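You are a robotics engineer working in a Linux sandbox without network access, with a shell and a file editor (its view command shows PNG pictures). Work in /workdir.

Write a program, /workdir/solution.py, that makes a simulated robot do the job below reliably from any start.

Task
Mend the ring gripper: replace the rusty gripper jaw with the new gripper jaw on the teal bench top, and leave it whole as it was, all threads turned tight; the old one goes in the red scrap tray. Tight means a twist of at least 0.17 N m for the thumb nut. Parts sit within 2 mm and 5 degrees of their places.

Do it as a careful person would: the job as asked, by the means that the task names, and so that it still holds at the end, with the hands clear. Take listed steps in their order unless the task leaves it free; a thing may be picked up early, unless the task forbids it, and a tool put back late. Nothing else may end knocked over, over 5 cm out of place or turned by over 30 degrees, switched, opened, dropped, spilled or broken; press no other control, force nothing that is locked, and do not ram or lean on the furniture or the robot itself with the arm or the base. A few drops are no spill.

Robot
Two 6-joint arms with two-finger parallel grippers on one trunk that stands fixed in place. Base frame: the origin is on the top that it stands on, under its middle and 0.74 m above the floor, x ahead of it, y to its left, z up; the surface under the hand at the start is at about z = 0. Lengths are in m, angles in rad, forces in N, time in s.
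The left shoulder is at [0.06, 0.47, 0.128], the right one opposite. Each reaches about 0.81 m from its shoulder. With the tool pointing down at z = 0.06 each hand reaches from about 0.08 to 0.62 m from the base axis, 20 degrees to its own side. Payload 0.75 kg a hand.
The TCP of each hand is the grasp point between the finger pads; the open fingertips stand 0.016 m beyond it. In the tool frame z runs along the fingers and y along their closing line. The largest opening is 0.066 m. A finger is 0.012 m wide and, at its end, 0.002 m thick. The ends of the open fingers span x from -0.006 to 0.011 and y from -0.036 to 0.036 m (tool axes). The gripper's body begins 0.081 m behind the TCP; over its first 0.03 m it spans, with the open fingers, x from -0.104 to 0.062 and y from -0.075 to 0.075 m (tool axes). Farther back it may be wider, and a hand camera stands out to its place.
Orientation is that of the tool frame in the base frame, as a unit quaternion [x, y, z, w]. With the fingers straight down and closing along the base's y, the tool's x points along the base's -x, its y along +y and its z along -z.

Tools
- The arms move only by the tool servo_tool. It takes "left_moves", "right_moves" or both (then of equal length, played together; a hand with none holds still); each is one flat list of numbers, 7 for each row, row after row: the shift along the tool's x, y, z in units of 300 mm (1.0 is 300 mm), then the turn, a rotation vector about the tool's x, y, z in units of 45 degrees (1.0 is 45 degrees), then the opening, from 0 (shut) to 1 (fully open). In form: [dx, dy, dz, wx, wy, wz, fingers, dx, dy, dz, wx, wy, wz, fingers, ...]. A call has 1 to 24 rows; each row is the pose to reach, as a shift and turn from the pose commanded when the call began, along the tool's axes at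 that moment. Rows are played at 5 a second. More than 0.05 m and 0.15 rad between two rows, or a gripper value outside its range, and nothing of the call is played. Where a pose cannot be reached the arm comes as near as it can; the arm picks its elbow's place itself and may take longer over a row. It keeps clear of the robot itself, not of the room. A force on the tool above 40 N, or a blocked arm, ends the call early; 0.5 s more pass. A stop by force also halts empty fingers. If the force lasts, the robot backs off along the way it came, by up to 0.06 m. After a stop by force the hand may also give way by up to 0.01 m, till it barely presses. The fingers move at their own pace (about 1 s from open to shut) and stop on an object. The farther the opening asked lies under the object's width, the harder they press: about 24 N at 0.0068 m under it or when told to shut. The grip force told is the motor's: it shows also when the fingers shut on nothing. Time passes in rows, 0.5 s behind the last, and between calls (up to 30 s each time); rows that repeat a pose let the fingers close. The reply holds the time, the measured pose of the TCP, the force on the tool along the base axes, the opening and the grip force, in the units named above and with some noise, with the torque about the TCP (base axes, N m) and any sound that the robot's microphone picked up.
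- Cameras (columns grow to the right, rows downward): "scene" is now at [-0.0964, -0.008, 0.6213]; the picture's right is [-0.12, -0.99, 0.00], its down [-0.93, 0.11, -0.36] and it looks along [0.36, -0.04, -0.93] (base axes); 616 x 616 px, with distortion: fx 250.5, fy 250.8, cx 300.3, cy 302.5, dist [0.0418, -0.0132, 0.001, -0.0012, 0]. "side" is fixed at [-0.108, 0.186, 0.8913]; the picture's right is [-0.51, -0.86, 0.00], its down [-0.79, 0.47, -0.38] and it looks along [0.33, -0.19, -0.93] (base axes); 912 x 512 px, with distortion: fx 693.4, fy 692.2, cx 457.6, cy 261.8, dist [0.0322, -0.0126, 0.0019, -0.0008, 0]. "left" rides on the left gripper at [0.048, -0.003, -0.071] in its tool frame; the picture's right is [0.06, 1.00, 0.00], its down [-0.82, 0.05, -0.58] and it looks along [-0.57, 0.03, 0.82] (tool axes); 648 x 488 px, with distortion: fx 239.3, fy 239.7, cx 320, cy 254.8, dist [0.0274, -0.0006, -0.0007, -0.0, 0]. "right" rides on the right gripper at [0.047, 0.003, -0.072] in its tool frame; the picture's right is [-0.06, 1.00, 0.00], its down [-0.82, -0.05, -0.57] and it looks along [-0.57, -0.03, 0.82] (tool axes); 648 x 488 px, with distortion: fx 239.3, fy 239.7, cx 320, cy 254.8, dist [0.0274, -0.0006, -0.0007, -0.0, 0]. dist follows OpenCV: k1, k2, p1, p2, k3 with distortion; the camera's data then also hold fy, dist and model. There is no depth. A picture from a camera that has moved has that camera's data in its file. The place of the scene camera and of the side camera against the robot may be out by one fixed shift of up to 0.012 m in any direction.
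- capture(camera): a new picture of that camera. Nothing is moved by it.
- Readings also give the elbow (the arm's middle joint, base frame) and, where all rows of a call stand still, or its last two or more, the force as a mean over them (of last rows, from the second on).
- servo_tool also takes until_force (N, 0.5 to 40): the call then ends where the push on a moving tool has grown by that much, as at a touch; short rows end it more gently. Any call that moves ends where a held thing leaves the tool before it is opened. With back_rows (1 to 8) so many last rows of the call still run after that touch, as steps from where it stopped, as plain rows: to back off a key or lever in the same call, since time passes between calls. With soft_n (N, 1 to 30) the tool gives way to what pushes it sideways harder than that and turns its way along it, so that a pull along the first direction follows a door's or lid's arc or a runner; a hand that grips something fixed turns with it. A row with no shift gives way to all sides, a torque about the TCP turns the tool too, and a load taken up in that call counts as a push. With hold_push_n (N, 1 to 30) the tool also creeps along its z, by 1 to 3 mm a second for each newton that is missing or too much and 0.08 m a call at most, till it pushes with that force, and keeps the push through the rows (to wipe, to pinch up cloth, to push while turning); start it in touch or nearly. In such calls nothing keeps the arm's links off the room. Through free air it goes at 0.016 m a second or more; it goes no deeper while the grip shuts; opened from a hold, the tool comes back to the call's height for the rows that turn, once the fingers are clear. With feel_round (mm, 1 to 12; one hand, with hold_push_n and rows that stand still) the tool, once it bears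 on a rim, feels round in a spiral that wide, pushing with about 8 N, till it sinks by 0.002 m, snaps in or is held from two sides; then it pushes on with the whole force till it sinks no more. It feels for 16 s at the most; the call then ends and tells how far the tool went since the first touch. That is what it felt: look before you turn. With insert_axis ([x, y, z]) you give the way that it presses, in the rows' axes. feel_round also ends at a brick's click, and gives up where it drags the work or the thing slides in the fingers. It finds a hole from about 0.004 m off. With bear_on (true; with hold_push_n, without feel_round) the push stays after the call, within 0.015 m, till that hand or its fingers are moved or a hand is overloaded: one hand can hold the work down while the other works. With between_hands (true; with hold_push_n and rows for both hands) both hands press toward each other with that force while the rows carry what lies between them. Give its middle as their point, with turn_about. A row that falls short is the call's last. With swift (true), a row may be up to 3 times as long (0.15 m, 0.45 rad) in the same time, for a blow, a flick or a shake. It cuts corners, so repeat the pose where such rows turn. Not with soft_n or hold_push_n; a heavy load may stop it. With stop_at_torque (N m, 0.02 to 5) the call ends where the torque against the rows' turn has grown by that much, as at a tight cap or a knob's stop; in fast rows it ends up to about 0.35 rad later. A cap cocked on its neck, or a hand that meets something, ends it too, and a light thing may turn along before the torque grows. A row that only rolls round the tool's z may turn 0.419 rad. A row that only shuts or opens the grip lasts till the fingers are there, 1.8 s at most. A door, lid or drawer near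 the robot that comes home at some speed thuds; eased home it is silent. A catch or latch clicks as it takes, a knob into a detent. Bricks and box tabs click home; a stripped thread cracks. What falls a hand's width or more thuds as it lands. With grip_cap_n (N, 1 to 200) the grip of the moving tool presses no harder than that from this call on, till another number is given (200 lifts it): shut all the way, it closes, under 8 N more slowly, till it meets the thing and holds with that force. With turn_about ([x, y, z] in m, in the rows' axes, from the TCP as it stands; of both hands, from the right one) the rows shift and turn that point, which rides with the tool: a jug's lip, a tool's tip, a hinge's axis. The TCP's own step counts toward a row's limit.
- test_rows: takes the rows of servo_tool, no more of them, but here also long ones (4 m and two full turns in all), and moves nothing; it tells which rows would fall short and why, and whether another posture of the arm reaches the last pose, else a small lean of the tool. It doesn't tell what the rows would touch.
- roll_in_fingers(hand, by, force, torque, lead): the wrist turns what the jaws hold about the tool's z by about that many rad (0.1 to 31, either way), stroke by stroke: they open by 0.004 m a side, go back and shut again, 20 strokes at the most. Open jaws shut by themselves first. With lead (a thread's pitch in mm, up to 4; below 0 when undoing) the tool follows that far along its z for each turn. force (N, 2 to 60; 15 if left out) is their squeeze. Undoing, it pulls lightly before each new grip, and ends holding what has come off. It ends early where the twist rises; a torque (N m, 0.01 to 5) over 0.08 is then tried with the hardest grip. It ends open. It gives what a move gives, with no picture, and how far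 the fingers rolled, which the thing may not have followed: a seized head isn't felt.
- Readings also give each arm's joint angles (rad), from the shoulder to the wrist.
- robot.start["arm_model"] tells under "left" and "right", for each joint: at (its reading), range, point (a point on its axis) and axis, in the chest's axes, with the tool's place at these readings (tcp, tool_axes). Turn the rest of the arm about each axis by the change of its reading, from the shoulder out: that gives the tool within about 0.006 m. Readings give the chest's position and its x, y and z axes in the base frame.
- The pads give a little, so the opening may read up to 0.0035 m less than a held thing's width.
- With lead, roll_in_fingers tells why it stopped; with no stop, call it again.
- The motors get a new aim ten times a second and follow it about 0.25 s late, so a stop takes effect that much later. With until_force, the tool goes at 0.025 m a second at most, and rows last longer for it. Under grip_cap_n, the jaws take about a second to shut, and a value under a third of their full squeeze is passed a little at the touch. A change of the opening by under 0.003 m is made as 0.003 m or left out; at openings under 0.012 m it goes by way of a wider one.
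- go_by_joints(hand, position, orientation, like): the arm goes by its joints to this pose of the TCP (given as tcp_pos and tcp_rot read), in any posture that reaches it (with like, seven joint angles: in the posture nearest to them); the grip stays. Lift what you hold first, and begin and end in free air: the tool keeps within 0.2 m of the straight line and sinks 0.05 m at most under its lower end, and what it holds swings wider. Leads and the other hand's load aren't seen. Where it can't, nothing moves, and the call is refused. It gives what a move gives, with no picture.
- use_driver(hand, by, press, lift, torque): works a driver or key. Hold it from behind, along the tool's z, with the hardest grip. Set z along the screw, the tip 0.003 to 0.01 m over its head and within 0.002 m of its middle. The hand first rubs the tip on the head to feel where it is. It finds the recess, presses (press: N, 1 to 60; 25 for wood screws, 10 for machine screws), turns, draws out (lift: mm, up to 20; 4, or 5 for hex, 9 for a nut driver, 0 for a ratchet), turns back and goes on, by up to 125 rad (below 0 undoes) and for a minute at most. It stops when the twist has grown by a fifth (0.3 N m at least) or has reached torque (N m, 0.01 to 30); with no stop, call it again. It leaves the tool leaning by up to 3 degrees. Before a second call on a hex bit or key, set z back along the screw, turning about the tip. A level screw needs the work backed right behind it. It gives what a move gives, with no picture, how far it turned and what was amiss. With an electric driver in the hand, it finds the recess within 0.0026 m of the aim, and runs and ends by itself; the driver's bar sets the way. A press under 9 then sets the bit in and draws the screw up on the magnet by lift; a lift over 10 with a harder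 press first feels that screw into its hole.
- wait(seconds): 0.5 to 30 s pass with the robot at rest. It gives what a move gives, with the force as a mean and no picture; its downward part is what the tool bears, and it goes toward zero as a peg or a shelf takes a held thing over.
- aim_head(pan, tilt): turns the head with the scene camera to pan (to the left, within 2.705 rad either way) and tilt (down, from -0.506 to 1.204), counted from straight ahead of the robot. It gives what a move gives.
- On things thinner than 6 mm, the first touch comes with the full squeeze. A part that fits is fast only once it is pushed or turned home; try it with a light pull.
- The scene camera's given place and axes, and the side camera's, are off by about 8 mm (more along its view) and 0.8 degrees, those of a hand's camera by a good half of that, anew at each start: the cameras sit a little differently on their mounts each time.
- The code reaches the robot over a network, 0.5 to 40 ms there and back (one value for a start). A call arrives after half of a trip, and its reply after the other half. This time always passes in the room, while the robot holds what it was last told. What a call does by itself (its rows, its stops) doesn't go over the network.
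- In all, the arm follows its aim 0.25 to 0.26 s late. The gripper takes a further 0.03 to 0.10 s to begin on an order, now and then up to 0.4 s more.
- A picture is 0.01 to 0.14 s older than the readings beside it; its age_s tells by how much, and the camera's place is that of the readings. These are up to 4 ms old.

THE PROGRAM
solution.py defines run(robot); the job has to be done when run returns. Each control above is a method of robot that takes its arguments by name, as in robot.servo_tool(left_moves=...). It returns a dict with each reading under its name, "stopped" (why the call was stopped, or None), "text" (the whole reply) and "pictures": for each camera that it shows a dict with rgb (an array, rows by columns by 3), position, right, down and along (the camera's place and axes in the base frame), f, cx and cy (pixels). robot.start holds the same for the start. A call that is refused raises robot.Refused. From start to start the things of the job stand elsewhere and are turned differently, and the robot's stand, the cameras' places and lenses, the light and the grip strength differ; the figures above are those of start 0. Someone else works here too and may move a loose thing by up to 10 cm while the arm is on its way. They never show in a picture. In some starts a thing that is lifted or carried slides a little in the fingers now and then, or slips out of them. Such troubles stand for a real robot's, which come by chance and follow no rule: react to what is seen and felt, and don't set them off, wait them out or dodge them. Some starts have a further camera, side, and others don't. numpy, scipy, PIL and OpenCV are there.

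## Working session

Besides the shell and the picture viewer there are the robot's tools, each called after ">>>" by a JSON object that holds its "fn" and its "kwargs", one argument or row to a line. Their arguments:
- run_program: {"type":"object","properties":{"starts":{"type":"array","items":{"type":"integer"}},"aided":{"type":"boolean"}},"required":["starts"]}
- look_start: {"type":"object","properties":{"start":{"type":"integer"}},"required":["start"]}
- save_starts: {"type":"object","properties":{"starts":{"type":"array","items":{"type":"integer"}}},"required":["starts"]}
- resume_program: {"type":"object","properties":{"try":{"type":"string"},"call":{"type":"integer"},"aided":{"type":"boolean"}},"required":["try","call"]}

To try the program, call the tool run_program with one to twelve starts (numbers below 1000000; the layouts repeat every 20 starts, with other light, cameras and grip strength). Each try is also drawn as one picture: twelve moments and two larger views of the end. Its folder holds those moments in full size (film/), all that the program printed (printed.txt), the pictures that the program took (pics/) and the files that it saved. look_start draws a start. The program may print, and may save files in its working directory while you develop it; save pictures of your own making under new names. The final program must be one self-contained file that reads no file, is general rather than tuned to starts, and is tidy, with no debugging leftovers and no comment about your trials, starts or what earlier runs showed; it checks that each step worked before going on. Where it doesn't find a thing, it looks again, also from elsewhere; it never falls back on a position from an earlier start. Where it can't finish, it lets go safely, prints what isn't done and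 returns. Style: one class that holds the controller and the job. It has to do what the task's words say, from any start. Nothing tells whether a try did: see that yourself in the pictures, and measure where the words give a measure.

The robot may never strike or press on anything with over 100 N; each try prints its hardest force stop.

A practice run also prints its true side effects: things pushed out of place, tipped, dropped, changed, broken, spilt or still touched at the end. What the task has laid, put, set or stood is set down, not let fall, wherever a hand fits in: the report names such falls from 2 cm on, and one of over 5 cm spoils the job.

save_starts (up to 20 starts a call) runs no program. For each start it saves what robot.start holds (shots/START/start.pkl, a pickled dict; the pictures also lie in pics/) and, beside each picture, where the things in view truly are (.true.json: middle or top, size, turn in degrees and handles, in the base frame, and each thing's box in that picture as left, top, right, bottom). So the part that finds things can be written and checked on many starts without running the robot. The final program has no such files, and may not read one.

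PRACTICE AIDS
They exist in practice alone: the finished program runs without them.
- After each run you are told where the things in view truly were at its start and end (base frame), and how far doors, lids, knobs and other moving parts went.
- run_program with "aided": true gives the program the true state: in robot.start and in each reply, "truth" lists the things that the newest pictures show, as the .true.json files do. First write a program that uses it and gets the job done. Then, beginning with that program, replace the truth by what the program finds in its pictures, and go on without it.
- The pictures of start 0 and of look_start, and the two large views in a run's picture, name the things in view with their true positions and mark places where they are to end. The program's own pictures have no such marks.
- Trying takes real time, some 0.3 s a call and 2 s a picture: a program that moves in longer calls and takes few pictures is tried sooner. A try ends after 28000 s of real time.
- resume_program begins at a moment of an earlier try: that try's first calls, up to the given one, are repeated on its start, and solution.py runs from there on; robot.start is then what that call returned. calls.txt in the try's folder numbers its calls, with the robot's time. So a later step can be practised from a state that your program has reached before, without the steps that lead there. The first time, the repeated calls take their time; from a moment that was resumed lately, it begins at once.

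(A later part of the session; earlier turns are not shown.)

```bash
cd /workdir && cat part3.py && sed -n 1,420p part4.py
```

```text
# ---- Arm kinematics ---------------------------------------------------------------------------
def forward(arm, angles):
    """Tool pose that the motors report at these angles, and its derivative by them."""
    pose, axes, points = np.eye(4), [], []
    for axis, point, change in zip(arm.axes, arm.points, angles - arm.rest_angles):
        axes.append(pose[:3, :3] @ axis)
        points.append(placed(pose, point))
        joint = frame(turn=axis * change)
        joint[:3, 3] = point - joint[:3, :3] @ point
        pose = pose @ joint
    pose = pose @ arm.rest_pose
    return pose, np.vstack([np.cross(axes, pose[:3, 3] - np.array(points)).T, np.transpose(axes)])


def inverse(arm, goal, angles):
    """Angles near the given ones at which the motors report goal, or None."""
    angles = np.array(angles, float)
    for _ in range(30):
        pose, slope = forward(arm, angles)
        miss = gap(pose, goal)
        if np.abs(miss).max() < 2e-5:
            return angles
        step = np.linalg.solve(slope.T @ slope + 1e-6 * np.eye(6), slope.T @ miss)
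        angles += step * min(1.0, 0.4 / np.abs(step).max())
    return None


def true_tool(arm, angles):
    """Where the tool really is at these joint readings, by what has been learnt about the arm."""
    return arm.shift @ arm.base @ forward(arm, angles + arm.offsets)[0]


def angles_for(arm, goal, spare=0.03):
    """Joint readings that put the tool truly at goal, elbow up and this far within the limits, or None."""
    goal = inv(arm.shift @ arm.base) @ goal
    angles = arm.rest_angles.copy()
    ahead, aim = arm.rest_pose[:2, 3] - arm.points[0, :2], goal[:2, 3] - arm.points[0, :2]
    angles[0] += arm.axes[0, 2] * wrapped(np.arctan2(aim[1], aim[0]) - np.arctan2(ahead[1], ahead[0]))
    angles[1:5] = 0.4, 1.3, 0.0, 1.45
    pose, slope = forward(arm, angles)
    angles[5] += slope[5, 5] * wrapped(np.arctan2(goal[1, 1], goal[0, 1]) - np.arctan2(pose[1, 1], pose[0, 1]))
    angles = inverse(arm, goal, angles)
    if angles is None:
        return None
    angles = wrapped(angles - arm.offsets)
    within = (angles > arm.limits[:, 0] + spare).all() and (angles < arm.limits[:, 1] - spare).all()
    return angles if within and abs(angles[3]) < 1.3 and angles[4] > 0.3 else None


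def straight_path(arm, angles, goal):
    """Joint angles along which the tool goes in a straight line to goal, or None."""
    end = angles_for(arm, goal)
    if end is None:
        return None
    start, path = true_tool(arm, angles)[:3, 3], []
    count = int(max(norm(goal[:3, 3] - start) / (25 * MM), np.abs(end - angles).max() / 0.3))
    for part in np.arange(1, count + 1) / (count + 1):
        between = angles + (end - angles) * part
        pose = true_tool(arm, between)
        pose[:3, 3] = start + (goal[:3, 3] - start) * part
        straight = inverse(arm, inv(arm.shift @ arm.base) @ pose, between + arm.offsets)
        path.append(between if straight is None else straight - arm.offsets)
    return path + [end]


def slope_at(arm, point=(0, 0, 0)):
    """How a point of the tool shifts and turns with each joint."""
    slope = np.kron(np.eye(2), arm.base[:3, :3]) @ forward(arm, arm.angles + arm.offsets)[1]
    slope[:3] += np.cross(slope[3:].T, true_tool(arm, arm.angles)[:3, :3] @ point).T
    return slope


def fine_step(arm, miss, tolerance, point):
    """The joint step that best makes up for a miss; joints scatter, so it uses only those that help more than that."""
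    slope, miss = slope_at(arm, point) / tolerance[:, None], miss / tolerance
    scatter = norm(slope, axis=0) * JERK
    options = []
    for chosen in map(list, itertools.product((False, True), repeat=6)):
        if any(chosen):
            step = np.zeros(6)
            step[chosen] = np.linalg.lstsq(slope[:, chosen], miss, rcond=None)[0]
            options.append((norm(miss - slope @ step) ** 2 + norm(scatter[chosen]) ** 2, step))
    return min(options, key=lambda option: option[0])[1]


def fell_short(reply):
    return bool(reply['stopped']) or 'out of reach' in reply['text']


def hand_balls(opening, load=None):
    """Balls (place in the tool's frame, radius) that stand for the hand and for what it holds."""
    finger = FINGER_BALLS + (0, opening / 2, 0, 0)
    corners = placed(load.held, load.kind.form.corners) if load else np.zeros((0, 3))
    return np.vstack([HAND_BALLS, finger, finger * (1, -1, 1, 1), np.c_[corners, np.zeros(len(corners))]])


def room(tool, balls, solids):
    """How far the balls keep from the solids [(shape, pose)]."""
    return min((distance_to(form, placed(inv(pose) @ tool, balls[:, :3])) - balls[:, 3]).min() for form, pose in solids)


def raised(tool, balls, level):
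    """The tool pose lifted till all the balls are above level."""
    return lifted(tool, max(0, level - (placed(tool, balls[:, :3])[:, 2] - balls[:, 3]).min()))


class RingGripperRepair:
    """The controller of both arms and the job they do."""

    def __init__(self, robot):
        self.robot = robot
        self.arms = [self.make_arm(hand) for hand in HANDS]
        self.read(robot.start)
        for arm in self.arms:
            arm.aim = arm.angles
        self.fixture, self.scene_mount, self.bench = SAME, SAME, None
        self.furniture = MAST + [(SHOULDER, standing(*arm.points[0, :2])) for arm in self.arms]
        self.nuts = [thing(f'thumb nut {i + 1}', NUT, 'brass', standing(*stud, NUT_SEAT)) for i, stud in enumerate(STUDS)]
        self.ring = thing('guard ring', RING, 'orange', standing(0, 0, RING_SEAT))
        self.cover = thing('jaw cover', COVER, 'steel', standing(0, 0, COVER_SEAT))
        self.jaws = [thing('jaw', JAW, 'steel', standing(0, 0, JAW_SEAT, slot) @ frame((JAW_RADIUS, 0, 0))) for slot in SLOTS]
        self.rusty_jaw, self.new_jaw = None, thing('new jaw', JAW, 'steel')
        self.tray = thing('scrap tray', TRAY, 'red')
        self.things = [*self.nuts, self.ring, self.cover, *self.jaws, self.new_jaw, self.tray]

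    # ---- The job --------------------------------------------------------------------------------
    def run(self):
        steps = [('find the ring gripper', self.prepare)]
        steps += [(f'take off the {part.name}', partial(self.take_off, part)) for part in (*self.nuts, self.ring, self.cover)]
        steps += [('find the rusty jaw', self.find_rust), ('put the rusty jaw in the tray', self.scrap)]
        steps += [(f'fit the {part.name}', partial(self.fit, part)) for part in (self.new_jaw, self.cover, self.ring)]
        steps += [(f'screw on the {nut.name}', partial(self.screw_on, nut)) for nut in self.nuts]
        steps += [('check the ring gripper', self.check_whole)]
        while steps and self.attempt(*steps[0]):
            steps.pop(0)
        self.attempt('get the hands clear', self.finish)
        print('Not done: ' + '; '.join(name for name, _ in steps) if steps else 'The ring gripper is mended.')

    def attempt(self, name, step, tries=16):
        for _ in range(tries):
            try:
                self.loosen_empty_hand()
                step()
                return True
            except Exception as trouble:
                print(f'Trying to {name}: {trouble}')
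        return False

    def prepare(self):
        for self.arm in self.arms:
            self.go(self.parking())
        self.survey()
        self.arm = min(self.arms, key=lambda arm: norm(arm.points[0, :2] - self.fixture[:2, 3]))
        self.use(self.arm)

    def take_off(self, part):
        if part.state == 'lost':
            self.find(part)
        if part.kind is NUT and part.state in ('home', 'threaded'):
            self.unscrew(part)
        if part.state != 'held' and centre_of(part.kind.form, part.pose)[2] > 45 * MM:
            self.fetch(part)
        if part.state == 'held':
            self.put_aside(part)

    def find_rust(self):
        for yaw in (None, 0, 120 * DEG, -120 * DEG):
            view = self.visit(self.fixture[:3, 3] + (0, 0, COVER_SEAT), yaw)
            rust = tinted(view, 'rust')
            shares = [rust[covered(view, [(JAW.form, jaw.pose)]) & ~view.blind].sum() for jaw in self.jaws]
            if view.located and max(shares) > 150 + 3 * sorted(shares)[1]:
                self.rusty_jaw = self.jaws[int(np.argmax(shares))]
                self.rusty_jaw.name, self.rusty_jaw.tint = 'rusty jaw', 'rust'
                self.new_jaw.seat = self.rusty_jaw.seat
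                return
        raise Trouble('no jaw looks rustier than the others')

    def scrap(self):
        jaw, tray = self.rusty_jaw, self.tray
        for part in (tray, jaw):
            if part.state == 'lost':
                self.find(part)
        if not self.in_tray(jaw) or jaw.fallen and self.ways(jaw, JAW.grips + JAW.pinches, [jaw.pose], 1 * MM):
            goal = self.bring(jaw, [standing(*placed(tray.pose, (x * MM, 0, 0))[:2], TRAY_FLOOR, yaw)
                                    for x in (0, 25, -25) for yaw in np.arange(8) * TURN / 8])
            self.travel(lifted(goal, HOVER) @ inv(jaw.held))
            self.confirm(self.look(), tray)
            self.set_down(goal)
            self.confirm(self.leave(jaw), jaw)
        view = self.visit(tray.pose[:3, 3])
        self.confirm(view, tray)
        self.confirm(view, jaw)
        if not self.in_tray(jaw):
            raise Trouble('the rusty jaw is not in the tray')

    def in_tray(self, part):
        place = placed(inv(self.tray.pose), centre_of(part.kind.form, part.pose))
        return part.state == 'loose' and (np.abs(place) < np.array([60, 45, 36]) * MM).all()

    def fit(self, part):
        seat = self.fixture @ part.seat
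        self.bring(part, [seat])
        self.insert(part, seat)
        self.set_down(seat)
        self.look()
        if part.pose[2, 3] > seat[2, 3] + 3.5 * MM:
            raise Trouble(f'the {part.name} sticks above its seat')
        self.check_seat(self.leave(part), part)

    def check_seat(self, view, part):
        """Goes by the majority of three views, from different sides, on whether a part sits in its place."""
        seat, votes = self.fixture @ part.seat, [self.sits(view, part)]
        for yaw in heading(self.tool()) + np.radians([90, -90]):
            if len(votes) < 2 or votes[0] != votes[1]:
                view = self.visit(seat[:3, 3], yaw)
                votes.append(self.sits(view, part))
        if not votes[-1]:
            self.confirm(view, part)
            raise Trouble(f'the {part.name} does not sit in its place')
        part.state, part.pose = 'home', seat

    def sits(self, view, part):
        fit = fit_pose(view, [(part.kind.form, SAME)], self.fixture @ part.seat, spread(0.2 * MM, 0.2 * DEG),
                       self.solids(part), (3, 2, 2))
        return view.located and fit.share > 0.6 and fit.count > 15

    def check_whole(self):
        unsure = [*self.nuts, self.ring]
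        for yaw in np.radians([0, 120, -120]):
            view = self.visit(self.fixture[:3, 3] + (0, 0, NUT_GRIP), yaw)
            unsure = [part for part in unsure if not self.sits(view, part)]
            if not unsure:
                return
        raise Trouble(f'the {unsure[0].name} is not seen in its place')

    def finish(self):
        if self.arm.load:
            self.put_aside(self.arm.load)
        self.travel(self.parking())

    # ---- Nuts -----------------------------------------------------------------------------------
    def unscrew(self, nut):
        """Turns a nut off, stroke by stroke, and ends holding it."""
        first, last = self.wrist_span(nut)
        left = THREAD - self.reach_nut(nut, first)
        if left > 3 * PITCH:
            if all(self.wrench(nut, first, last, 1, SEATING_TORQUE)):
                raise Trouble(f'the {nut.name} does not come loose')
            left -= 0.2 * PITCH
        for _ in range(40):
            stroke = last - first
            if left > 0.6 * stroke * PITCH / TURN:
                stroke = min(stroke, left / PITCH * TURN - stroke / 2)
            self.grip_nut(nut, first)
            self.roll(stroke)
            left -= stroke / TURN * PITCH
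            nut.pose = lifted(self.fixture @ nut.seat, min(THREAD - left, THREAD))
            if left < 2 * PITCH and self.comes_off(nut):
                self.lift(nut)
                return
            self.let_go(NUT_OPENING)
            if left < -2 * PITCH:
                break
        raise Trouble(f'the {nut.name} does not come off')

    def screw_on(self, nut):
        if nut.state != 'threaded':
            self.bring(nut, [self.fixture @ nut.seat @ standing(0, 0, 0, yaw) for yaw in np.arange(12) * TURN / 12])
        first, last = self.wrist_span(nut)
        if nut.state == 'held':
            self.start_thread(nut, first, last)
            left = THREAD - (last - first) / TURN * PITCH
        else:
            left = self.reach_nut(nut, last) - 0.6 * MM
        while left > -3 * PITCH:
            stroke = min(last - first, max(left, 0) / PITCH * TURN + 1.7)
            self.grip_nut(nut, last)
            met_seat = self.roll(-stroke, stop_at_torque=SEATING_TORQUE)['stopped']
            self.let_go(NUT_OPENING)
            left -= stroke / TURN * PITCH
            nut.pose = lifted(self.fixture @ nut.seat, max(left, 0))
            if (met_seat or left < -1.5 * PITCH) and self.tighten(nut, first, last):
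                nut.pose = self.fixture @ nut.seat
                return self.check_seat(self.leave(nut, 'threaded'), nut)
        raise Trouble(f'the {nut.name} does not get tight')

    def start_thread(self, nut, first, last):
        """Sets the held nut on its stud and turns it till a light pull no longer lifts it."""
        self.insert(nut, standing(*(self.fixture @ nut.seat)[:3, 3], last - heading(inv(nut.held))))
        self.roll(first - last)
        if self.comes_off(nut):
            self.lift(nut)
            self.put_aside(nut)
            raise Trouble(f'the thread of the {nut.name} did not take')
        self.let_go(NUT_OPENING)
        nut.state = 'threaded'

    def tighten(self, nut, first, last):
        """Twists a nut till the full torque is felt twice, or as hard as the fingers can; tells whether it is firm."""
        felt = 0
        for reached in self.wrench(nut, first, last, -1, TIGHT_TORQUE):
            felt += reached
            if felt == 2:
                return True
        return next(self.wrench(nut, first, last, -1, SEATING_TORQUE))

    def wrench(self, nut, first, last, way, torque):
        """Short, quick strokes at a nut on its seat; yields for each whether the twist rose to torque.

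        The pads' edges bite better than their flats, so the grip moves toward them till the nut begins to slide out.
        The hand faces along the line from the shoulder, in which the arm gives way least.
        """
        x, y = (self.fixture @ nut.seat)[:2, 3] - self.arm.points[0, :2]
        middle, ahead = (first + last) / 2, 3 * MM
        yaw = np.clip(middle + wrapped(np.arctan2(y, x) - middle, np.pi), first + 0.4, last - 0.4)
        for _ in range(22):
            self.grip_nut(nut, yaw - 0.4 * way, ahead, SQUEEZE)
            reply = self.roll(0.8 * way, stop_at_torque=torque)
            slid_out = self.arm.opening < nut.hold.width - 0.6 * MM
            ahead = max(ahead + (1.2 if slid_out else -0.8) * MM, -3 * MM)
            self.let_go(NUT_OPENING)
            yield bool(reply['stopped'])

    def wrist_span(self, nut):
        """The first and last heading of the longest turn that the hand has room for over a nut's stud."""
        place, step = np.r_[(self.fixture @ nut.seat)[:2, 3], NUT_GRIP], TURN / 36
        free = [self.access(self.arm, pointing_down(place, i * step), hand_balls(NUT_OPENING), nut) > MARGIN for i in range(36)]
        runs = [(len(list(itertools.takewhile(bool, np.roll(free, -i)))), i) for i in range(36)]
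        length, start = max(runs)
        if length < 10:
            raise Trouble(f'there is no room to turn the {nut.name}')
        return start * step, (start + length - 1) * step

    def over_nut(self, nut, yaw, ahead):
        return pointing_down(np.r_[(self.fixture @ nut.seat)[:2, 3], NUT_GRIP], yaw) @ frame((-ahead, 0, 0))

    def reach_nut(self, nut, yaw):
        """Brings the open fingers down round a nut on its stud; returns how high it stands over its seat."""
        tool, seat = self.over_nut(nut, yaw, 1 * MM), self.fixture @ nut.seat
        height = np.clip(nut.pose[2, 3] - seat[2, 3], 0, THREAD)
        self.set_fingers(NUT_OPENING)
        self.travel(lifted(tool, 35 * MM))
        self.confirm(self.look(), nut)
        if not self.over_seat(nut, nut.pose, 4 * MM):
            nut.state = 'loose'
            raise Trouble(f'the {nut.name} is not on its stud')
        nut.pose = lifted(seat, height)
        self.lower(tool)
        self.look()
        nut.state = 'threaded'
        return height

    def grip_nut(self, nut, yaw, ahead=1 * MM, opening=0):
        arm, tool = self.arm, self.over_nut(nut, yaw, ahead)
        angles = angles_for(arm, tool)
        if angles is None:
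            raise Trouble(f'the wrist does not reach round the {nut.name}')
        self.roll((angles[5] - arm.angles[5]) * np.sign(slope_at(arm)[5, 5]))
        self.trim(tool, tolerances(0.9, 1.8, 1.2, 4))
        self.grip(nut, NUT.grips[0], opening)

    def comes_off(self, nut):
        """Pulls lightly at the gripped nut, and tells whether it follows."""
        before, angles = self.tool(), self.arm.angles
        for pull, least in ((8 * MM, 0.45 * MM), (13 * MM, 2 * MM)):
            self.dip(angles, -pull)
            if self.tool()[2, 3] < before[2, 3] + least:
                return False
        if nut.state != 'held':
            nut.pose = lifted(self.fixture @ nut.seat, THREAD)
            self.take(nut, before)
        return True

    # ---- Handling parts -------------------------------------------------------------------------
    def bring(self, part, goals):
        """Gets a part into a hand that can take it to one of the goals, if need be by way of the bench."""
        wanted = self.ways(part, part.kind.grips, goals[:1] if part.kind is NUT else goals, MARGIN)
        for _ in range(6):
            if part.state != 'held':
                self.fetch(part, wanted)
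            balls = hand_balls(part.hold.opening, part)
            for goal in goals if self.well_held(part) else ():
                if self.access(self.arm, goal @ inv(part.held), balls, part) > MARGIN / 2:
                    return goal
            self.put_aside(part, wanted)
        raise Trouble(f'no grip takes the {part.name} to its place')

    def well_held(self, part):
        miss = gap(part.held, inv(part.hold.pose))
        if part.kind is NUT:
            straight = norm(miss[:2]) < 2.5 * MM and norm(part.held[:2, 2]) < 4 * DEG
        else:
            straight = norm(miss[:2]) < 6 * MM and norm(miss[3:]) < 12 * DEG
        return part.seen and part.hold.rank == 0 and straight and abs(miss[2]) < 7 * MM

    def gripping(self, part, pose, hold):
        """The tool pose of a hold on a part, with the finger tips kept off what the part lies on."""
        floor = placed(pose, part.kind.form.corners)[:, 2].min()
        return raised(pose @ hold.pose, hand_balls(hold.opening), floor + 1.5 * MM)

    def ways(self, part, holds, poses, margin):
        """The pairs of arm and hold that keep this margin at one of these poses of a part; the best come first."""
        ways = []
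        for arm, hold in itertools.product(self.arms, holds):
            spare, tool = max(((self.access(arm, tool, hand_balls(hold.opening), part), tool) for tool in
                               (self.gripping(part, pose, hold) for pose in poses)), key=lambda one: one[0])
            if spare > margin:
                wound = angles_for(arm, tool)[5] * arm.axes[5, 2] * (part.kind is NUT)
                stretch = max(norm(tool[:2, 3] - arm.points[0, :2]) - np.mean(REACH), 0)
                ease = min(spare, 2 * MARGIN) + (3 * (arm is self.arm) + wound) * MM - stretch / 10
                ways.append(Record(arm=arm, hold=hold, order=(spare < 1 * MM, hold.rank, -ease)))
        return sorted(ways, key=lambda way: way.order)

    def fetch(self, part, wanted=()):
        """Picks a part up."""
        if part.state == 'lost':
            self.find(part)
        way = self.choose_way(part, wanted)
        hold, part.misses = way.hold, part.misses + 1
        self.use(way.arm)
        self.set_fingers(hold.opening)
        self.travel(lifted(self.gripping(part, part.pose, hold), HOVER))
        self.confirm(self.look(), part)
        if self.access(way.arm, self.gripping(part, part.pose, hold), hand_balls(hold.opening), part) < -3.5 * MM:
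            raise Trouble(f'the {part.name} lies out of the reach of the fingers')
        self.lower(self.gripping(part, part.pose, hold))
        self.confirm(self.look(), part)
        self.trim(self.gripping(part, part.pose, hold), tolerances(0.7, 1.5, 1, 1.2))
        self.grip(part, hold)
        part.misses, part.decoys = 0, []
        if part.kind is not NUT or not self.over_seat(part, part.pose, 4 * MM):
            self.take(part, self.tool())
        elif not self.comes_off(part):
            part.state = 'threaded'
            raise Trouble(f'the {part.name} is still on its thread')
        self.lift(part)

    def choose_way(self, part, wanted):
        """One of the wanted ways to pick a part up if there is one, and another way after every second miss."""
        def order(way):
            useful = any(way.arm is one.arm and way.hold is one.hold for one in wanted)
            return way.order[0], not useful, useful and way.arm is not wanted[0].arm

        ways = sorted(self.ways(part, part.kind.grips + part.kind.pinches, [part.pose], -2.5 * MM), key=order)
        if part.state == 'loose' and not self.over_seat(part, part.pose, 12 * MM) and (part.misses > 3 or len(ways) < 2):
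            ways[2:2] = self.ways(part, snatches(part.kind.form, part.pose), [part.pose], 0)[:2]
        if not ways:
            self.rule_out(part)
            raise Trouble(f'no hand gets at the {part.name}')
        return ways[part.misses // 2 % len(ways)]

    def grip(self, part, hold, opening=0):
        self.set_fingers(opening)
        if abs(self.arm.opening - hold.width) > hold.slack:
            if self.arm.opening < 3 * MM:
                self.rule_out(part)
            raise Trouble(f'the fingers did not shut on the {part.name}')
        part.hold = hold

    def take(self, part, tool):
        self.arm.load, part.state = part, 'held'
        part.held = part.gripped = inv(tool) @ part.pose
        self.bench |= norm(BENCH_GRID - centre_of(part.kind.form, part.pose), axis=2) < 55 * MM

    def lift(self, part):
        self.go(lifted(self.tool(), 25 * MM), pace=5 * MM)
        self.look()

    def put_aside(self, part, wanted=()):
        """Sets the held part down on the bench, as upright as it can, and if possible where it can be taken again."""
        takers = [way.arm for way in wanted[:1] if tilt_of(self.laid(part, 0)) < SLANT]
        good = (goal for arms, margin in itertools.product((takers, []), (2 * MARGIN, MARGIN / 2))
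                for goal in self.resting_poses(part, arms, margin) if self.can_retake(part, goal, wanted, margin))
        goal = next(itertools.chain(good, self.resting_poses(part, [], 1 * MM)), None)
        if goal is None:
            raise Trouble(f'there is no room for the {part.name} on the bench')
        self.bench &= norm(BENCH_GRID - centre_of(part.kind.form, goal) * (1, 1, 0), axis=2) > 5 * MM
        self.travel(lifted(goal, HOVER) @ inv(part.held))
        self.look()
        self.set_down(goal)
        self.confirm(self.leave(part), part)

    def resting_poses(self, part, takers, margin):
        """Poses on free pieces of the bench to which the held part can be brought, within reach of the takers."""
        arm, balls = self.arm, hand_balls(part.hold.opening + 12 * MM, part)
        poses = [self.laid(part, yaw) for yaw in heading(self.tool()) + np.arange(8) * TURN / 8]
        for place in self.free_places(part.kind.space, [arm] + takers):
            goals = [frame(place) @ pose for pose in poses]
            goals = [goal for goal in goals if self.access(arm, goal @ inv(part.held), balls, part) > margin]
            yield from sorted(goals, key=lambda goal: abs(angles_for(arm, goal @ inv(part.held))[5] - arm.angles[5]))

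    def laid(self, part, yaw):
        """The most upright pose in which the held part can be laid on the bench by a hand with about this heading."""
        pose = pointing_down((0, 0, 0), yaw) @ part.held
        tilts = [tilt for tilt in part.kind.tilts if abs(tilt - tilt_of(pose)) < LEAN] or [tilt_of(pose)]
        return grounded(part.kind.form, tipped(pose, tilts[0]))

    def can_retake(self, part, pose, wanted, margin):
        if tilt_of(pose) > SLANT:
            righting = [hold for hold in part.kind.pinches if hold.rank * DEG < tilt_of(pose) - SLANT]
            rolls = circle(0, 0, 0, margin, 4)[:, :3]
            return all(self.ways(part, righting, [frame(roll) @ pose], margin) for roll in rolls)
        return not wanted or any(self.access(way.arm, pose @ way.hold.pose, hand_balls(way.hold.opening), part) > margin
                                 for way in wanted)

    def set_down(self, goal):
        """Lowers the held part till it rests at goal."""
        self.lower(self.before_landing(goal, CLEAR + 1 * MM))
        self.land(self.arm.load.pose[2, 3] - goal[2, 3] + 2.5 * MM)

    def leave(self, part, state='loose'):
        """Lets go of a part, draws back and takes a look."""
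        self.let_go(part.hold.opening + 10 * MM)
        part.state, part.fallen = state, False
        self.go(lifted(self.tool(), 35 * MM), pace=12 * MM)
        return self.look()

    def insert(self, part, seat):
        """Feels the held part past the heights at which it may stick, measuring it anew before each touch."""
        self.travel(lifted(seat, 40 * MM) @ inv(part.held))
        self.look()
        for catch in part.kind.catches:
            goal = lifted(seat, catch)
            self.lower(self.before_landing(goal, CLEAR))
            for attempt in range(16):
```

```bash
cd /workdir && sed -n 165,205p part2.py; echo ......; sed -n 420,720p part4.py
```

```text
    """Its state is 'home' in its seat, 'threaded' part way, 'held' in a hand, 'loose' at its pose, or 'lost'."""
    return Record(name=name, kind=what, tint=tint, seat=seat, state='lost' if seat is None else 'home',
                  pose=None, hold=None, gripped=None, held=None, seen=True, fallen=False, misses=0, decoys=[])


BODY, TRAY_SHAPE, NUT_SHAPE, JAW_SHAPE = body_shape(), tray_shape(), nut_shape(), jaw_shape()
MAST_FOOT = shape([circle(0, 0, 35, 52.5, 40)], tubes=[(0, 0, 0, 35, 52.5, 0), (0, 0, 35, 95, 41, 0)])
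MAST_POLE = shape([circle(0, 0, 0, 21, 4)], tubes=[(0, 0, z, z + 100, 21, 0) for z in range(0, 500, 100)])
SHOULDER = shape([circle(0, 0, 0, 115, 4)], tubes=[(0, 0, 0, 30, 115, 0), (0, 0, 30, 170, 75, 0)])
MAST = [(MAST_FOOT, SAME), (MAST_POLE, frame((-0.008, 0, 0.09), (0, -0.24, 0)))]
LEAFLET = shape([line((0, -210, 0), (0, 210, 0), 2)], boxes=[(0, 30, y, y + 110, 0, 300) for y in range(-220, 220, 110)])
LEAFLET_LEAN = 27 * DEG
WALL = shape([line((0, -700, 0), (0, 700, 0), 2)], boxes=[(0, 300, -700, 700, 0, 900)])


def flange_kind(form, height, width, opening, catches):
    leaning = [turn for tilt in (9, 20) for turn in circle(0, 0, 0, tilt, 8)[:, :3]]
    return Record(form=form, area=(20, 200), rests=rests(form, [(0, 0, 0)] + leaning), holes=True,
                  floors=np.array([0, 62, 77]) * MM, tilts=[0], space=80 * MM, pinches=[],
                  grips=grips(0, height, 3, (270, 30, 150), width, opening),
                  catches=np.array(catches) * MM, tolerance=tolerances(0.5, 1.2, 0.8, 0.5))


# The kinds of things. area: how large its colour looks (cm2); floors: the heights at which it may come to lie;
# tilts: at which it can be laid down; space: the free radius it needs on the bench; catches: the heights over
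# its seat at which it sticks unless it is lined up within its tolerance.
TRAY = Record(form=TRAY_SHAPE, area=(30, 400), rests=rests(TRAY_SHAPE, [(0, 0, 0)], 8), holes=False, floors=[0])
RING = flange_kind(flange_shape(4, 20, 26, 22.45), 22, 50.6, 66, (19, 11.8))
COVER = flange_kind(flange_shape(5, 24, 22, 18.35), 23, 43, 60, (16.8,))
NUT = Record(form=NUT_SHAPE, area=(0.5, 20), holes=False, floors=np.array([0, 8, 73]) * MM,
             rests=rests(NUT_SHAPE, [(0, 0, 0), (0, 180, 0)]) + rests(NUT_SHAPE, [(0, 79, 0), (0, 90, 0)], 12),
             tilts=np.radians([0, 88, 180]), space=45 * MM, grips=grips(0, 29, 1, range(0, 360, 30), 20.8, 36),
             pinches=pinches((0, 0, 27), range(0, 360, 30), (45, -45, 90, -90, 135, -135, 180), 20.8)
             + pinches((0, 0, 17), range(0, 360, 30), (0,), 33.5, 90) + pinches((0, 0, 17), range(0, 360, 30), (0,), 33.5, -90),
             catches=(8.8 * MM,), tolerance=tolerances(0.7, 1.2, 1.2, 20))
JAW = Record(form=JAW_SHAPE, area=(0.6, 20), holes=False, floors=np.array([0, 8, 43, 50, 60]) * MM,
             rests=rests(JAW_SHAPE, [(0, 0, 0), (90, 0, 0), (-90, 0, 0), (0, 90, 0), (0, -90, 0), (0, 133, 0)], 12),
             tilts=np.radians([0, 90]), space=50 * MM, grips=grips(-2.5, 24, 4, (180, 0), 13.2, 28),
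             pinches=pinches((-2.5, 0, 10), (0, 180), (45, -45, 90, -90, 135, -135), 13.2)
             + pinches((0, 0, 10), (90, 270), (1, 45, -45, 90, -90), 32.4),
             catches=(7.6 * MM,), tolerance=tolerances(0.45, 1.2, 1, 0.7))
......
            for attempt in range(16):
                bias = 0.25 * MM * np.sqrt(max(attempt - 1, 0)) * np.array([np.cos(2.4 * attempt), np.sin(2.4 * attempt), 0])
                self.line_up(frame(bias) @ goal)
                if not self.well_held(part):
                    raise Trouble(f'the {part.name} has slid in the fingers')
                self.land(CLEAR + 3.5 * MM)
                if part.pose[2, 3] < goal[2, 3] - 1.6 * MM:
                    self.look()
                    if part.pose[2, 3] < goal[2, 3] - 1 * MM:
                        break
                self.dip(self.arm.angles, -CLEAR - 1 * MM)
            else:
                raise Trouble(f'the {part.name} does not go in')

    def line_up(self, goal):
        """Brings the held part to where a short landing takes it to goal."""
        part = self.arm.load
        for _ in range(3):
            if not self.look().located:
                raise Trouble('the ring gripper does not show in the picture')
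            tool, point = self.before_landing(goal, CLEAR), part.held[:3, 3]
            if self.trim(tool, part.kind.tolerance, point, tries=0):
                return
            self.trim(tool, part.kind.tolerance, point)

    def before_landing(self, goal, height):
        """The tool pose from which the shoulder alone lowers the held part by height to goal."""
        held = self.arm.load.held
        way = slope_at(self.arm, held[:3, 3])[:, 1]
        return nudged(goal, way * height / way[2]) @ inv(held)

    # ---- Finding things -------------------------------------------------------------------------
    def survey(self):
        """Finds the ring gripper, the bare bench and what stands round it with the scene camera."""
        parts = self.assembly()
        for aim in (None, (0, 1.2), (0.7, 1.1), (-0.7, 1.1), (0, 0.8)):
            if aim:
                self.read(self.robot.aim_head(pan=aim[0], tilt=aim[1]))
            view = self.scene_view()
            guesses = [standing(*place[:2], 0, yaw) for place in patches(view, tinted(view, 'orange'), (15, 200), RING_SEAT)
                       for yaw in np.arange(36) * TURN / 36]
            fit = best_fit(view, parts, guesses, spread((0.01, 0.01, 0.008), np.radians((0.8, 0.8, 8))), (), 8, 6)
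            if fit.share > 0.62:
                break
        else:
            raise Trouble('the ring gripper is nowhere to be seen')
        given, level = view.pose, standing(*fit.pose[:2, 3], 0, yaw_of(fit.pose))
        view.pose = level @ inv(fit.pose) @ view.pose
        centring = inv(find_mast(view))
        view.pose, self.fixture = centring @ view.pose, centring @ level
        self.scene_mount = self.scene_mount @ inv(given) @ view.pose
        for part in self.things:
            if part.state == 'home':
                part.pose = self.fixture @ part.seat
        self.bench = shown(view, cv2.medianBlur(tinted(view, 'teal').astype(np.uint8), 5) > 0, BENCH_GRID)
        self.discover(view, self.tray)
        wall = standing(BENCH_GRID[0, self.bench.sum(0) > 10, 0].max() + 5 * MM, 0)
        leaflet = find_leaflet(view, covered(view, self.solids(), 3))
        self.furniture = self.furniture[:4] + [(WALL, wall)] + ([] if leaflet is None else [(LEAFLET, leaflet)])

    def scene_view(self):
        view = make_view(self.robot.capture(camera='scene')['pictures']['scene'])
        view.pose = view.pose @ self.scene_mount
        return view

    def free_places(self, space, arms):
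        """Places of bare bench, this wide around; first those near the hand and in easy reach of the arms."""
        bare = cv2.distanceTransform(np.pad(self.bench, 1).astype(np.uint8), cv2.DIST_L2, 5)[1:-1, 1:-1] * 10 * MM
        places = BENCH_GRID[::2, ::2][bare[::2, ::2] > space]
        for form, pose in self.solids(self.arm.load):
            places = places[distance_to(form, placed(inv(pose), places * (1, 1, 0) + (0, 0, pose[2, 3]))) > space]
        strain = np.array([np.abs(norm(places[:, :2] - arm.points[0, :2], axis=1) - np.mean(REACH)) for arm in arms])
        cost = sum(norm(places[:, :2] - pose[:2, 3], axis=1) for pose in (self.tool(), self.fixture))
        cost += 4 * np.maximum(strain - 60 * MM, 0).sum(0) + 4 * np.maximum(0.06 - places[:, 0], 0)
        cost += 4 * np.maximum(0.17 - norm(places, axis=1), 0)
        return [places[i] for i in np.argsort(cost) if strain[:, i].max() < np.ptp(REACH) / 2]

    def find(self, part):
        """Looks for a thing where it was last, then where its colour shows, then all over the bench."""
        def places():
            if part.pose is not None:
                yield part.pose[:3, 3] * (1, 1, 0)
                yield from self.sightings(view, part)[:2] if view else ()
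            if not self.arm.load:
                self.travel(self.parking())
            yield from self.sightings(self.scene_view(), part)[:4]
            yield from placed(self.fixture, circle(0, 0, 0, 80 * MM, 6)[:, :3])
            yield from itertools.product((0.3, 0.12, -0.03), (0.3, 0.15, 0, -0.15, -0.3), (0,))

        part.state, view = 'lost', None
        for place in map(np.array, places()):
            if self.viewpoint(place):
                view = self.visit(place)
                if self.discover(view, part):
                    return
        part.decoys = []
        raise Trouble(f'the {part.name} is nowhere to be seen')

    def rule_out(self, part):
        """Has the next search pass over what was taken for a loose part."""
        if part.state == 'loose':
            part.state = 'lost'
            part.decoys.append(part.pose)

    def viewpoint(self, place, facing=None):
        """An arm and a pose of its hand from which the camera sees place past the fingers, or None."""
        for arm in sorted(self.arms, key=lambda arm: arm is not self.arm)[:1 if self.arm.load else 2]:
            way, balls = place[:2] - arm.points[0, :2], hand_balls(FULL_OPENING, arm.load)
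            yaws = np.radians([0, 45, -45, 90, -90, 135, -135, 180]) + (np.arctan2(*way[::-1]) if facing is None else facing)
            for back, yaw in itertools.product((-0.02, 0.02) if arm.load else (0.02, -0.03, 0.09), yaws):
                tool = pointing_down(place, yaw) @ frame((back, 0, 0))
                tool = raised(tool, balls, max(self.level(), place[2] + HOVER))
                eye, target = placed(inv(self.fixture), [placed(tool, arm.mount[:3, 3]), place + (0, 0, 10 * MM)])
                in_view = norm(target[:2]) < 60 * MM or not hidden(target[None], eye, BODY)[0]
                if in_view and self.access(arm, tool, balls, None) > 3 * MARGIN:
                    return arm, tool
        return None

    def visit(self, place, facing=None):
        found = self.viewpoint(place, facing)
        if not found:
            raise Trouble('no hand gets near enough for a look')
        self.use(found[0])
        self.travel(found[1])
        if not self.arm.load:
            self.set_fingers(FULL_OPENING)
        return self.look()

    def sightings(self, view, part):
        """Places where the view shows a patch of a thing's colour that is no other known thing."""
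        alike = [(other.kind.form, other.pose) for other in self.things
                 if other is not part and other.state != 'lost' and (other.tint == part.tint or part.tint == 'steel')]
        alike += self.furniture + [(BODY, self.fixture)] if part.tint == 'steel' else self.furniture[4:]
        return patches(view, tinted(view, part.tint) & ~covered(view, alike, 3), part.kind.area, 15 * MM)

    def discover(self, view, part):
        """Fits a thing, in each way it can lie, to the patches of its colour and to where it was last."""
        kind, eye, others, places = part.kind, view.pose[:3, 3], self.solids(part), []
        rays = [(place - eye) / (place[2] - eye[2]) for place in self.sightings(view, part)[:3]]
        for floor in kind.floors:
            spots = [eye + ray * (floor + 15 * MM - eye[2]) for ray in rays]
            spots += [] if part.pose is None else [centre_of(kind.form, part.pose)]
            places += [(*spot[:2], floor) for spot in spots
                       if floor == 0 or room(frame((*spot[:2], floor)), np.zeros((1, 4)), others) < 15 * MM]
        yaw, fits = yaw_of(part.pose) if kind.holes else 0, []
        for place, poses in itertools.product(places, kind.rests):
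            fit = best_fit(view, [(kind.form, SAME)], [standing(*place, yaw) @ pose for pose in poses],
                           self.doubt_about(poses[0], 6 * MM, 8 * DEG), others, 50 if kind.holes else 24, 3)
            if fit.count and self.may_be(view, part, fit.pose):
                fits.append(fit)
        return bool(fits) and self.accept(view, self.refine(view, part, max(fits, key=merit), 60 * DEG), part)

    def follow(self, view, part):
        """Measures a thing that is about where it was."""
        shapes, others, doubt = [(part.kind.form, SAME)], self.solids(part), self.doubt_about(part.pose, 3 * MM, 4 * DEG)
        fit = max(fit_pose(view, shapes, part.pose, doubt, others),
                  best_fit(view, shapes, [part.pose], doubt, others, 25), key=merit)
        return self.accept(view, self.refine(view, part, fit, 12 * DEG), part)

    def refine(self, view, part, fit, yaw_span):
        """Tries whether a poorly fitting thing rather leans, or lies higher or lower, and finds a flange's yaw."""
        form, others = part.kind.form, self.solids(part)
        centre = frame(centre_of(form, SAME))
        tilts = [(0, 0, 0), *np.vstack([circle(0, 0, 0, tilt * DEG, 8)[:, :3] for tilt in (7, 15)])]
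        for _ in range(3):
            if part.kind.holes:
                fit = match_holes(view, form, fit, self.doubt_about(fit.pose, 3 * MM, 4 * DEG), others, yaw_span)
            if fit.share > 0.74 or part.kind is TRAY:
                break
            guesses = [lifted(fit.pose @ centre @ frame(turn=tilt) @ inv(centre), rise * MM)
                       for tilt in tilts for rise in (-5, 0, 5)]
            rival = best_fit(view, [(form, SAME)], guesses, spread(3 * MM, 4 * DEG), others, 30, 8)
            if better(fit, rival, 0.06) is fit:
                break
            fit = rival
        return fit

    def doubt_about(self, pose, shift, yaw):
        """What stands upright stands truly so; what has fallen over may lean on something."""
        tilt = 0.7 * DEG if min(tilt_of(pose), np.pi - tilt_of(pose)) < 3 * DEG else 4 * DEG
        return spread((shift, shift, 2 * MM), (tilt, tilt, yaw))

    def may_be(self, view, part, pose):
        """Tells that a pose is not in the bench, a decoy's or another such thing's; a lost thing must show its colour."""
        form = part.kind.form
        taken = part.decoys + [other.pose for other in self.things
                               if other.kind is part.kind and other is not part and other.state != 'lost']
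        colour = tinted(view, part.tint)[covered(view, [(form, pose)]) & ~view.blind]
        return placed(pose, form.corners)[:, 2].min() > -7 * MM \
            and all(norm(centre_of(form, pose) - centre_of(form, other)) > 12 * MM for other in taken) \
            and (part.state != 'lost' or colour.sum() > PURITY[part.tint] * colour.size)

    def accept(self, view, fit, part):
        if fit.share < 0.58 or fit.count < (25 if part.state == 'lost' else 16) or not self.may_be(view, part, fit.pose):
            return False
        part.pose = fit.pose
        if part.state == 'lost':
            part.state = 'loose'
        return True

    def confirm(self, view, part):
        """Makes sure that a thing is still where the hand expects it."""
        if part.state == 'home':
            if not view.located:
                raise Trouble('the ring gripper does not show in the picture')
        elif not self.follow(view, part):
            part.state = 'lost'
            self.discover(view, part)
            raise Trouble(f'the {part.name} is not where it was')

    # ---- Room -----------------------------------------------------------------------------------
    def assembly(self):
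        return [(BODY, SAME)] + [(part.kind.form, part.seat) for part in self.things if part.state == 'home']

    def solids(self, without=None):
        return [(BODY, self.fixture)] + [(part.kind.form, part.pose) for part in self.things
                                         if part is not without and part.state != 'lost']

    def level(self):
        """The height at which things can be carried over all that stands on the bench."""
        return OVERHEAD + max(placed(pose, form.corners)[:, 2].max() for form, pose in self.solids(self.arm.load))

    def access(self, arm, tool, balls, part):
        """The room that an arm keeps, from all but the part it deals with, as it comes straight down to this pose."""
        if -tool[2, 2] < np.cos(LEAN) or abs(tool[2, 1]) > np.sin(SLANT) \
                or not REACH[0] < norm(tool[:2, 3] - arm.points[0, :2]) < REACH[1]:
            return -1.0
        top = raised(tool, balls, self.level())
        if angles_for(arm, tool, 0.1) is None or angles_for(arm, top, 0.1) is None:
            return -1.0
        made_for_it = part is None or self.over_seat(part, tool @ pointing_down((0, 0, 0), 0), 12 * MM)
        solids = self.furniture + ([] if made_for_it else self.solids(part))
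        return min(room(lifted(tool, height), balls, solids) for height in np.linspace(0, top[2, 3] - tool[2, 3], 3))

    def over_seat(self, part, pose, distance):
        """Tells whether a pose is about upright and within this distance of the plumb line through the part's seat."""
        return part.seat is not None and tilt_of(pose) < 15 * DEG \
            and norm(pose[:2, 3] - (self.fixture @ part.seat)[:2, 3]) < distance

    def parking(self):
        return pointing_down((0.24, 0.96 * self.arm.points[0, 1], 0.29), 0)

    # ---- Readings and calibration ---------------------------------------------------------------
    def make_arm(self, hand):
        start = self.robot.start
        model = start['arm_model'][hand]
        chest, tool = frame(start['chest position']), frame(model['tcp'])
        chest[:3, :3], tool[:3, :3] = np.transpose(start['chest axes']), np.transpose(model['tool_axes'])
        rest = frame((chest @ tool)[:3, 3], turn_of(chest @ tool))
        axes = np.array(model['axis'])[JOINTS] @ chest[:3, :3].T
        errors = np.r_[np.radians([1, 1, 1, 2.5, 2.5, 2.5]),                      # offsets of the joints,
                       np.array([8, 8, 2]) * MM, np.radians([0.2, 0.2, 1.5]),     # pose of the arm's base,
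                       [0.7 * MM] * 3, [0.3 * DEG] * 3]                           # and of the camera on the hand
        return Record(hand=hand, axes=axes / norm(axes, axis=1, keepdims=True), rest_pose=rest,
                      points=placed(chest, np.array(model['point'])[JOINTS]), rest_angles=np.array(model['at'])[JOINTS],
                      limits=np.array(model['range'])[JOINTS], mount=inv(rest) @ make_view(start['pictures'][hand]).pose,
                      offsets=np.zeros(6), base=SAME, shift=SAME, doubt=np.diag(errors ** 2), lessons=[], mount_known=False, demand=0.92,
                      sag=np.zeros(6), friction=FRICTION, grip=1.0, load=None)

    def read(self, reply):
        for arm in self.arms:
            x, y, z, w = reply[arm.hand + '_tcp_rot']
            sine = norm((x, y, z))
            pose = frame(reply[arm.hand + '_tcp_pos'], np.array((x, y, z)) * 2 * np.arctan2(sine, w) / max(sine, 1e-9))
            encoders = np.array(reply[arm.hand + '_joint angles'])[JOINTS]
            angles = inverse(arm, pose, encoders)
            arm.angles = encoders if angles is None or np.abs(angles - encoders).max() > 0.03 else angles
            arm.opening = reply[arm.hand + '_width']
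            if arm.load:
                arm.load.pose = true_tool(arm, arm.angles) @ arm.load.held
        return reply

    def tool(self):
        return true_tool(self.arm, self.arm.angles)

    def use(self, arm):
        """Makes arm the working one, parks the other, and calibrates it if that is still to do."""
        if arm is not self.arm:
            self.travel(self.parking())
            self.arm = arm
        if len(arm.lessons) < 3:
            self.calibrate()

    def calibrate(self):
        """Looks at the ring gripper from several sides, to learn how far the arm's readings are off."""
        arm, balls = self.arm, hand_balls(FULL_OPENING)
        way = self.fixture[:2, 3] - arm.points[0, :2]
        toward, way = np.arctan2(way[1], way[0]), way / norm(way)
        self.set_fingers(FULL_OPENING)
        for back, height, turn in ((0.06, 0.19, 0), (0.02, 0.17, 65), (0.02, 0.16, -65), (0.13, 0.15, 0),
                                   (0.09, 0.17, 30), (0.09, 0.17, -30), (0.02, 0.16, 0)):
            poses = (pointing_down(np.r_[self.fixture[:2, 3] - more * way, height if arm.lessons else 0.19], toward + turn * DEG)
                     for more in back + np.arange(0, 0.2, 0.02))
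            tool = next((pose for pose in poses if self.access(arm, pose, balls, None) > 35 * MM), None)
            if tool is not None and len(arm.lessons) < 4:
                self.travel(tool)
                self.look()
        if len(arm.lessons) < 3:
            raise Trouble(f'the {arm.hand} hand does not make out the ring gripper')

    def look(self):
```

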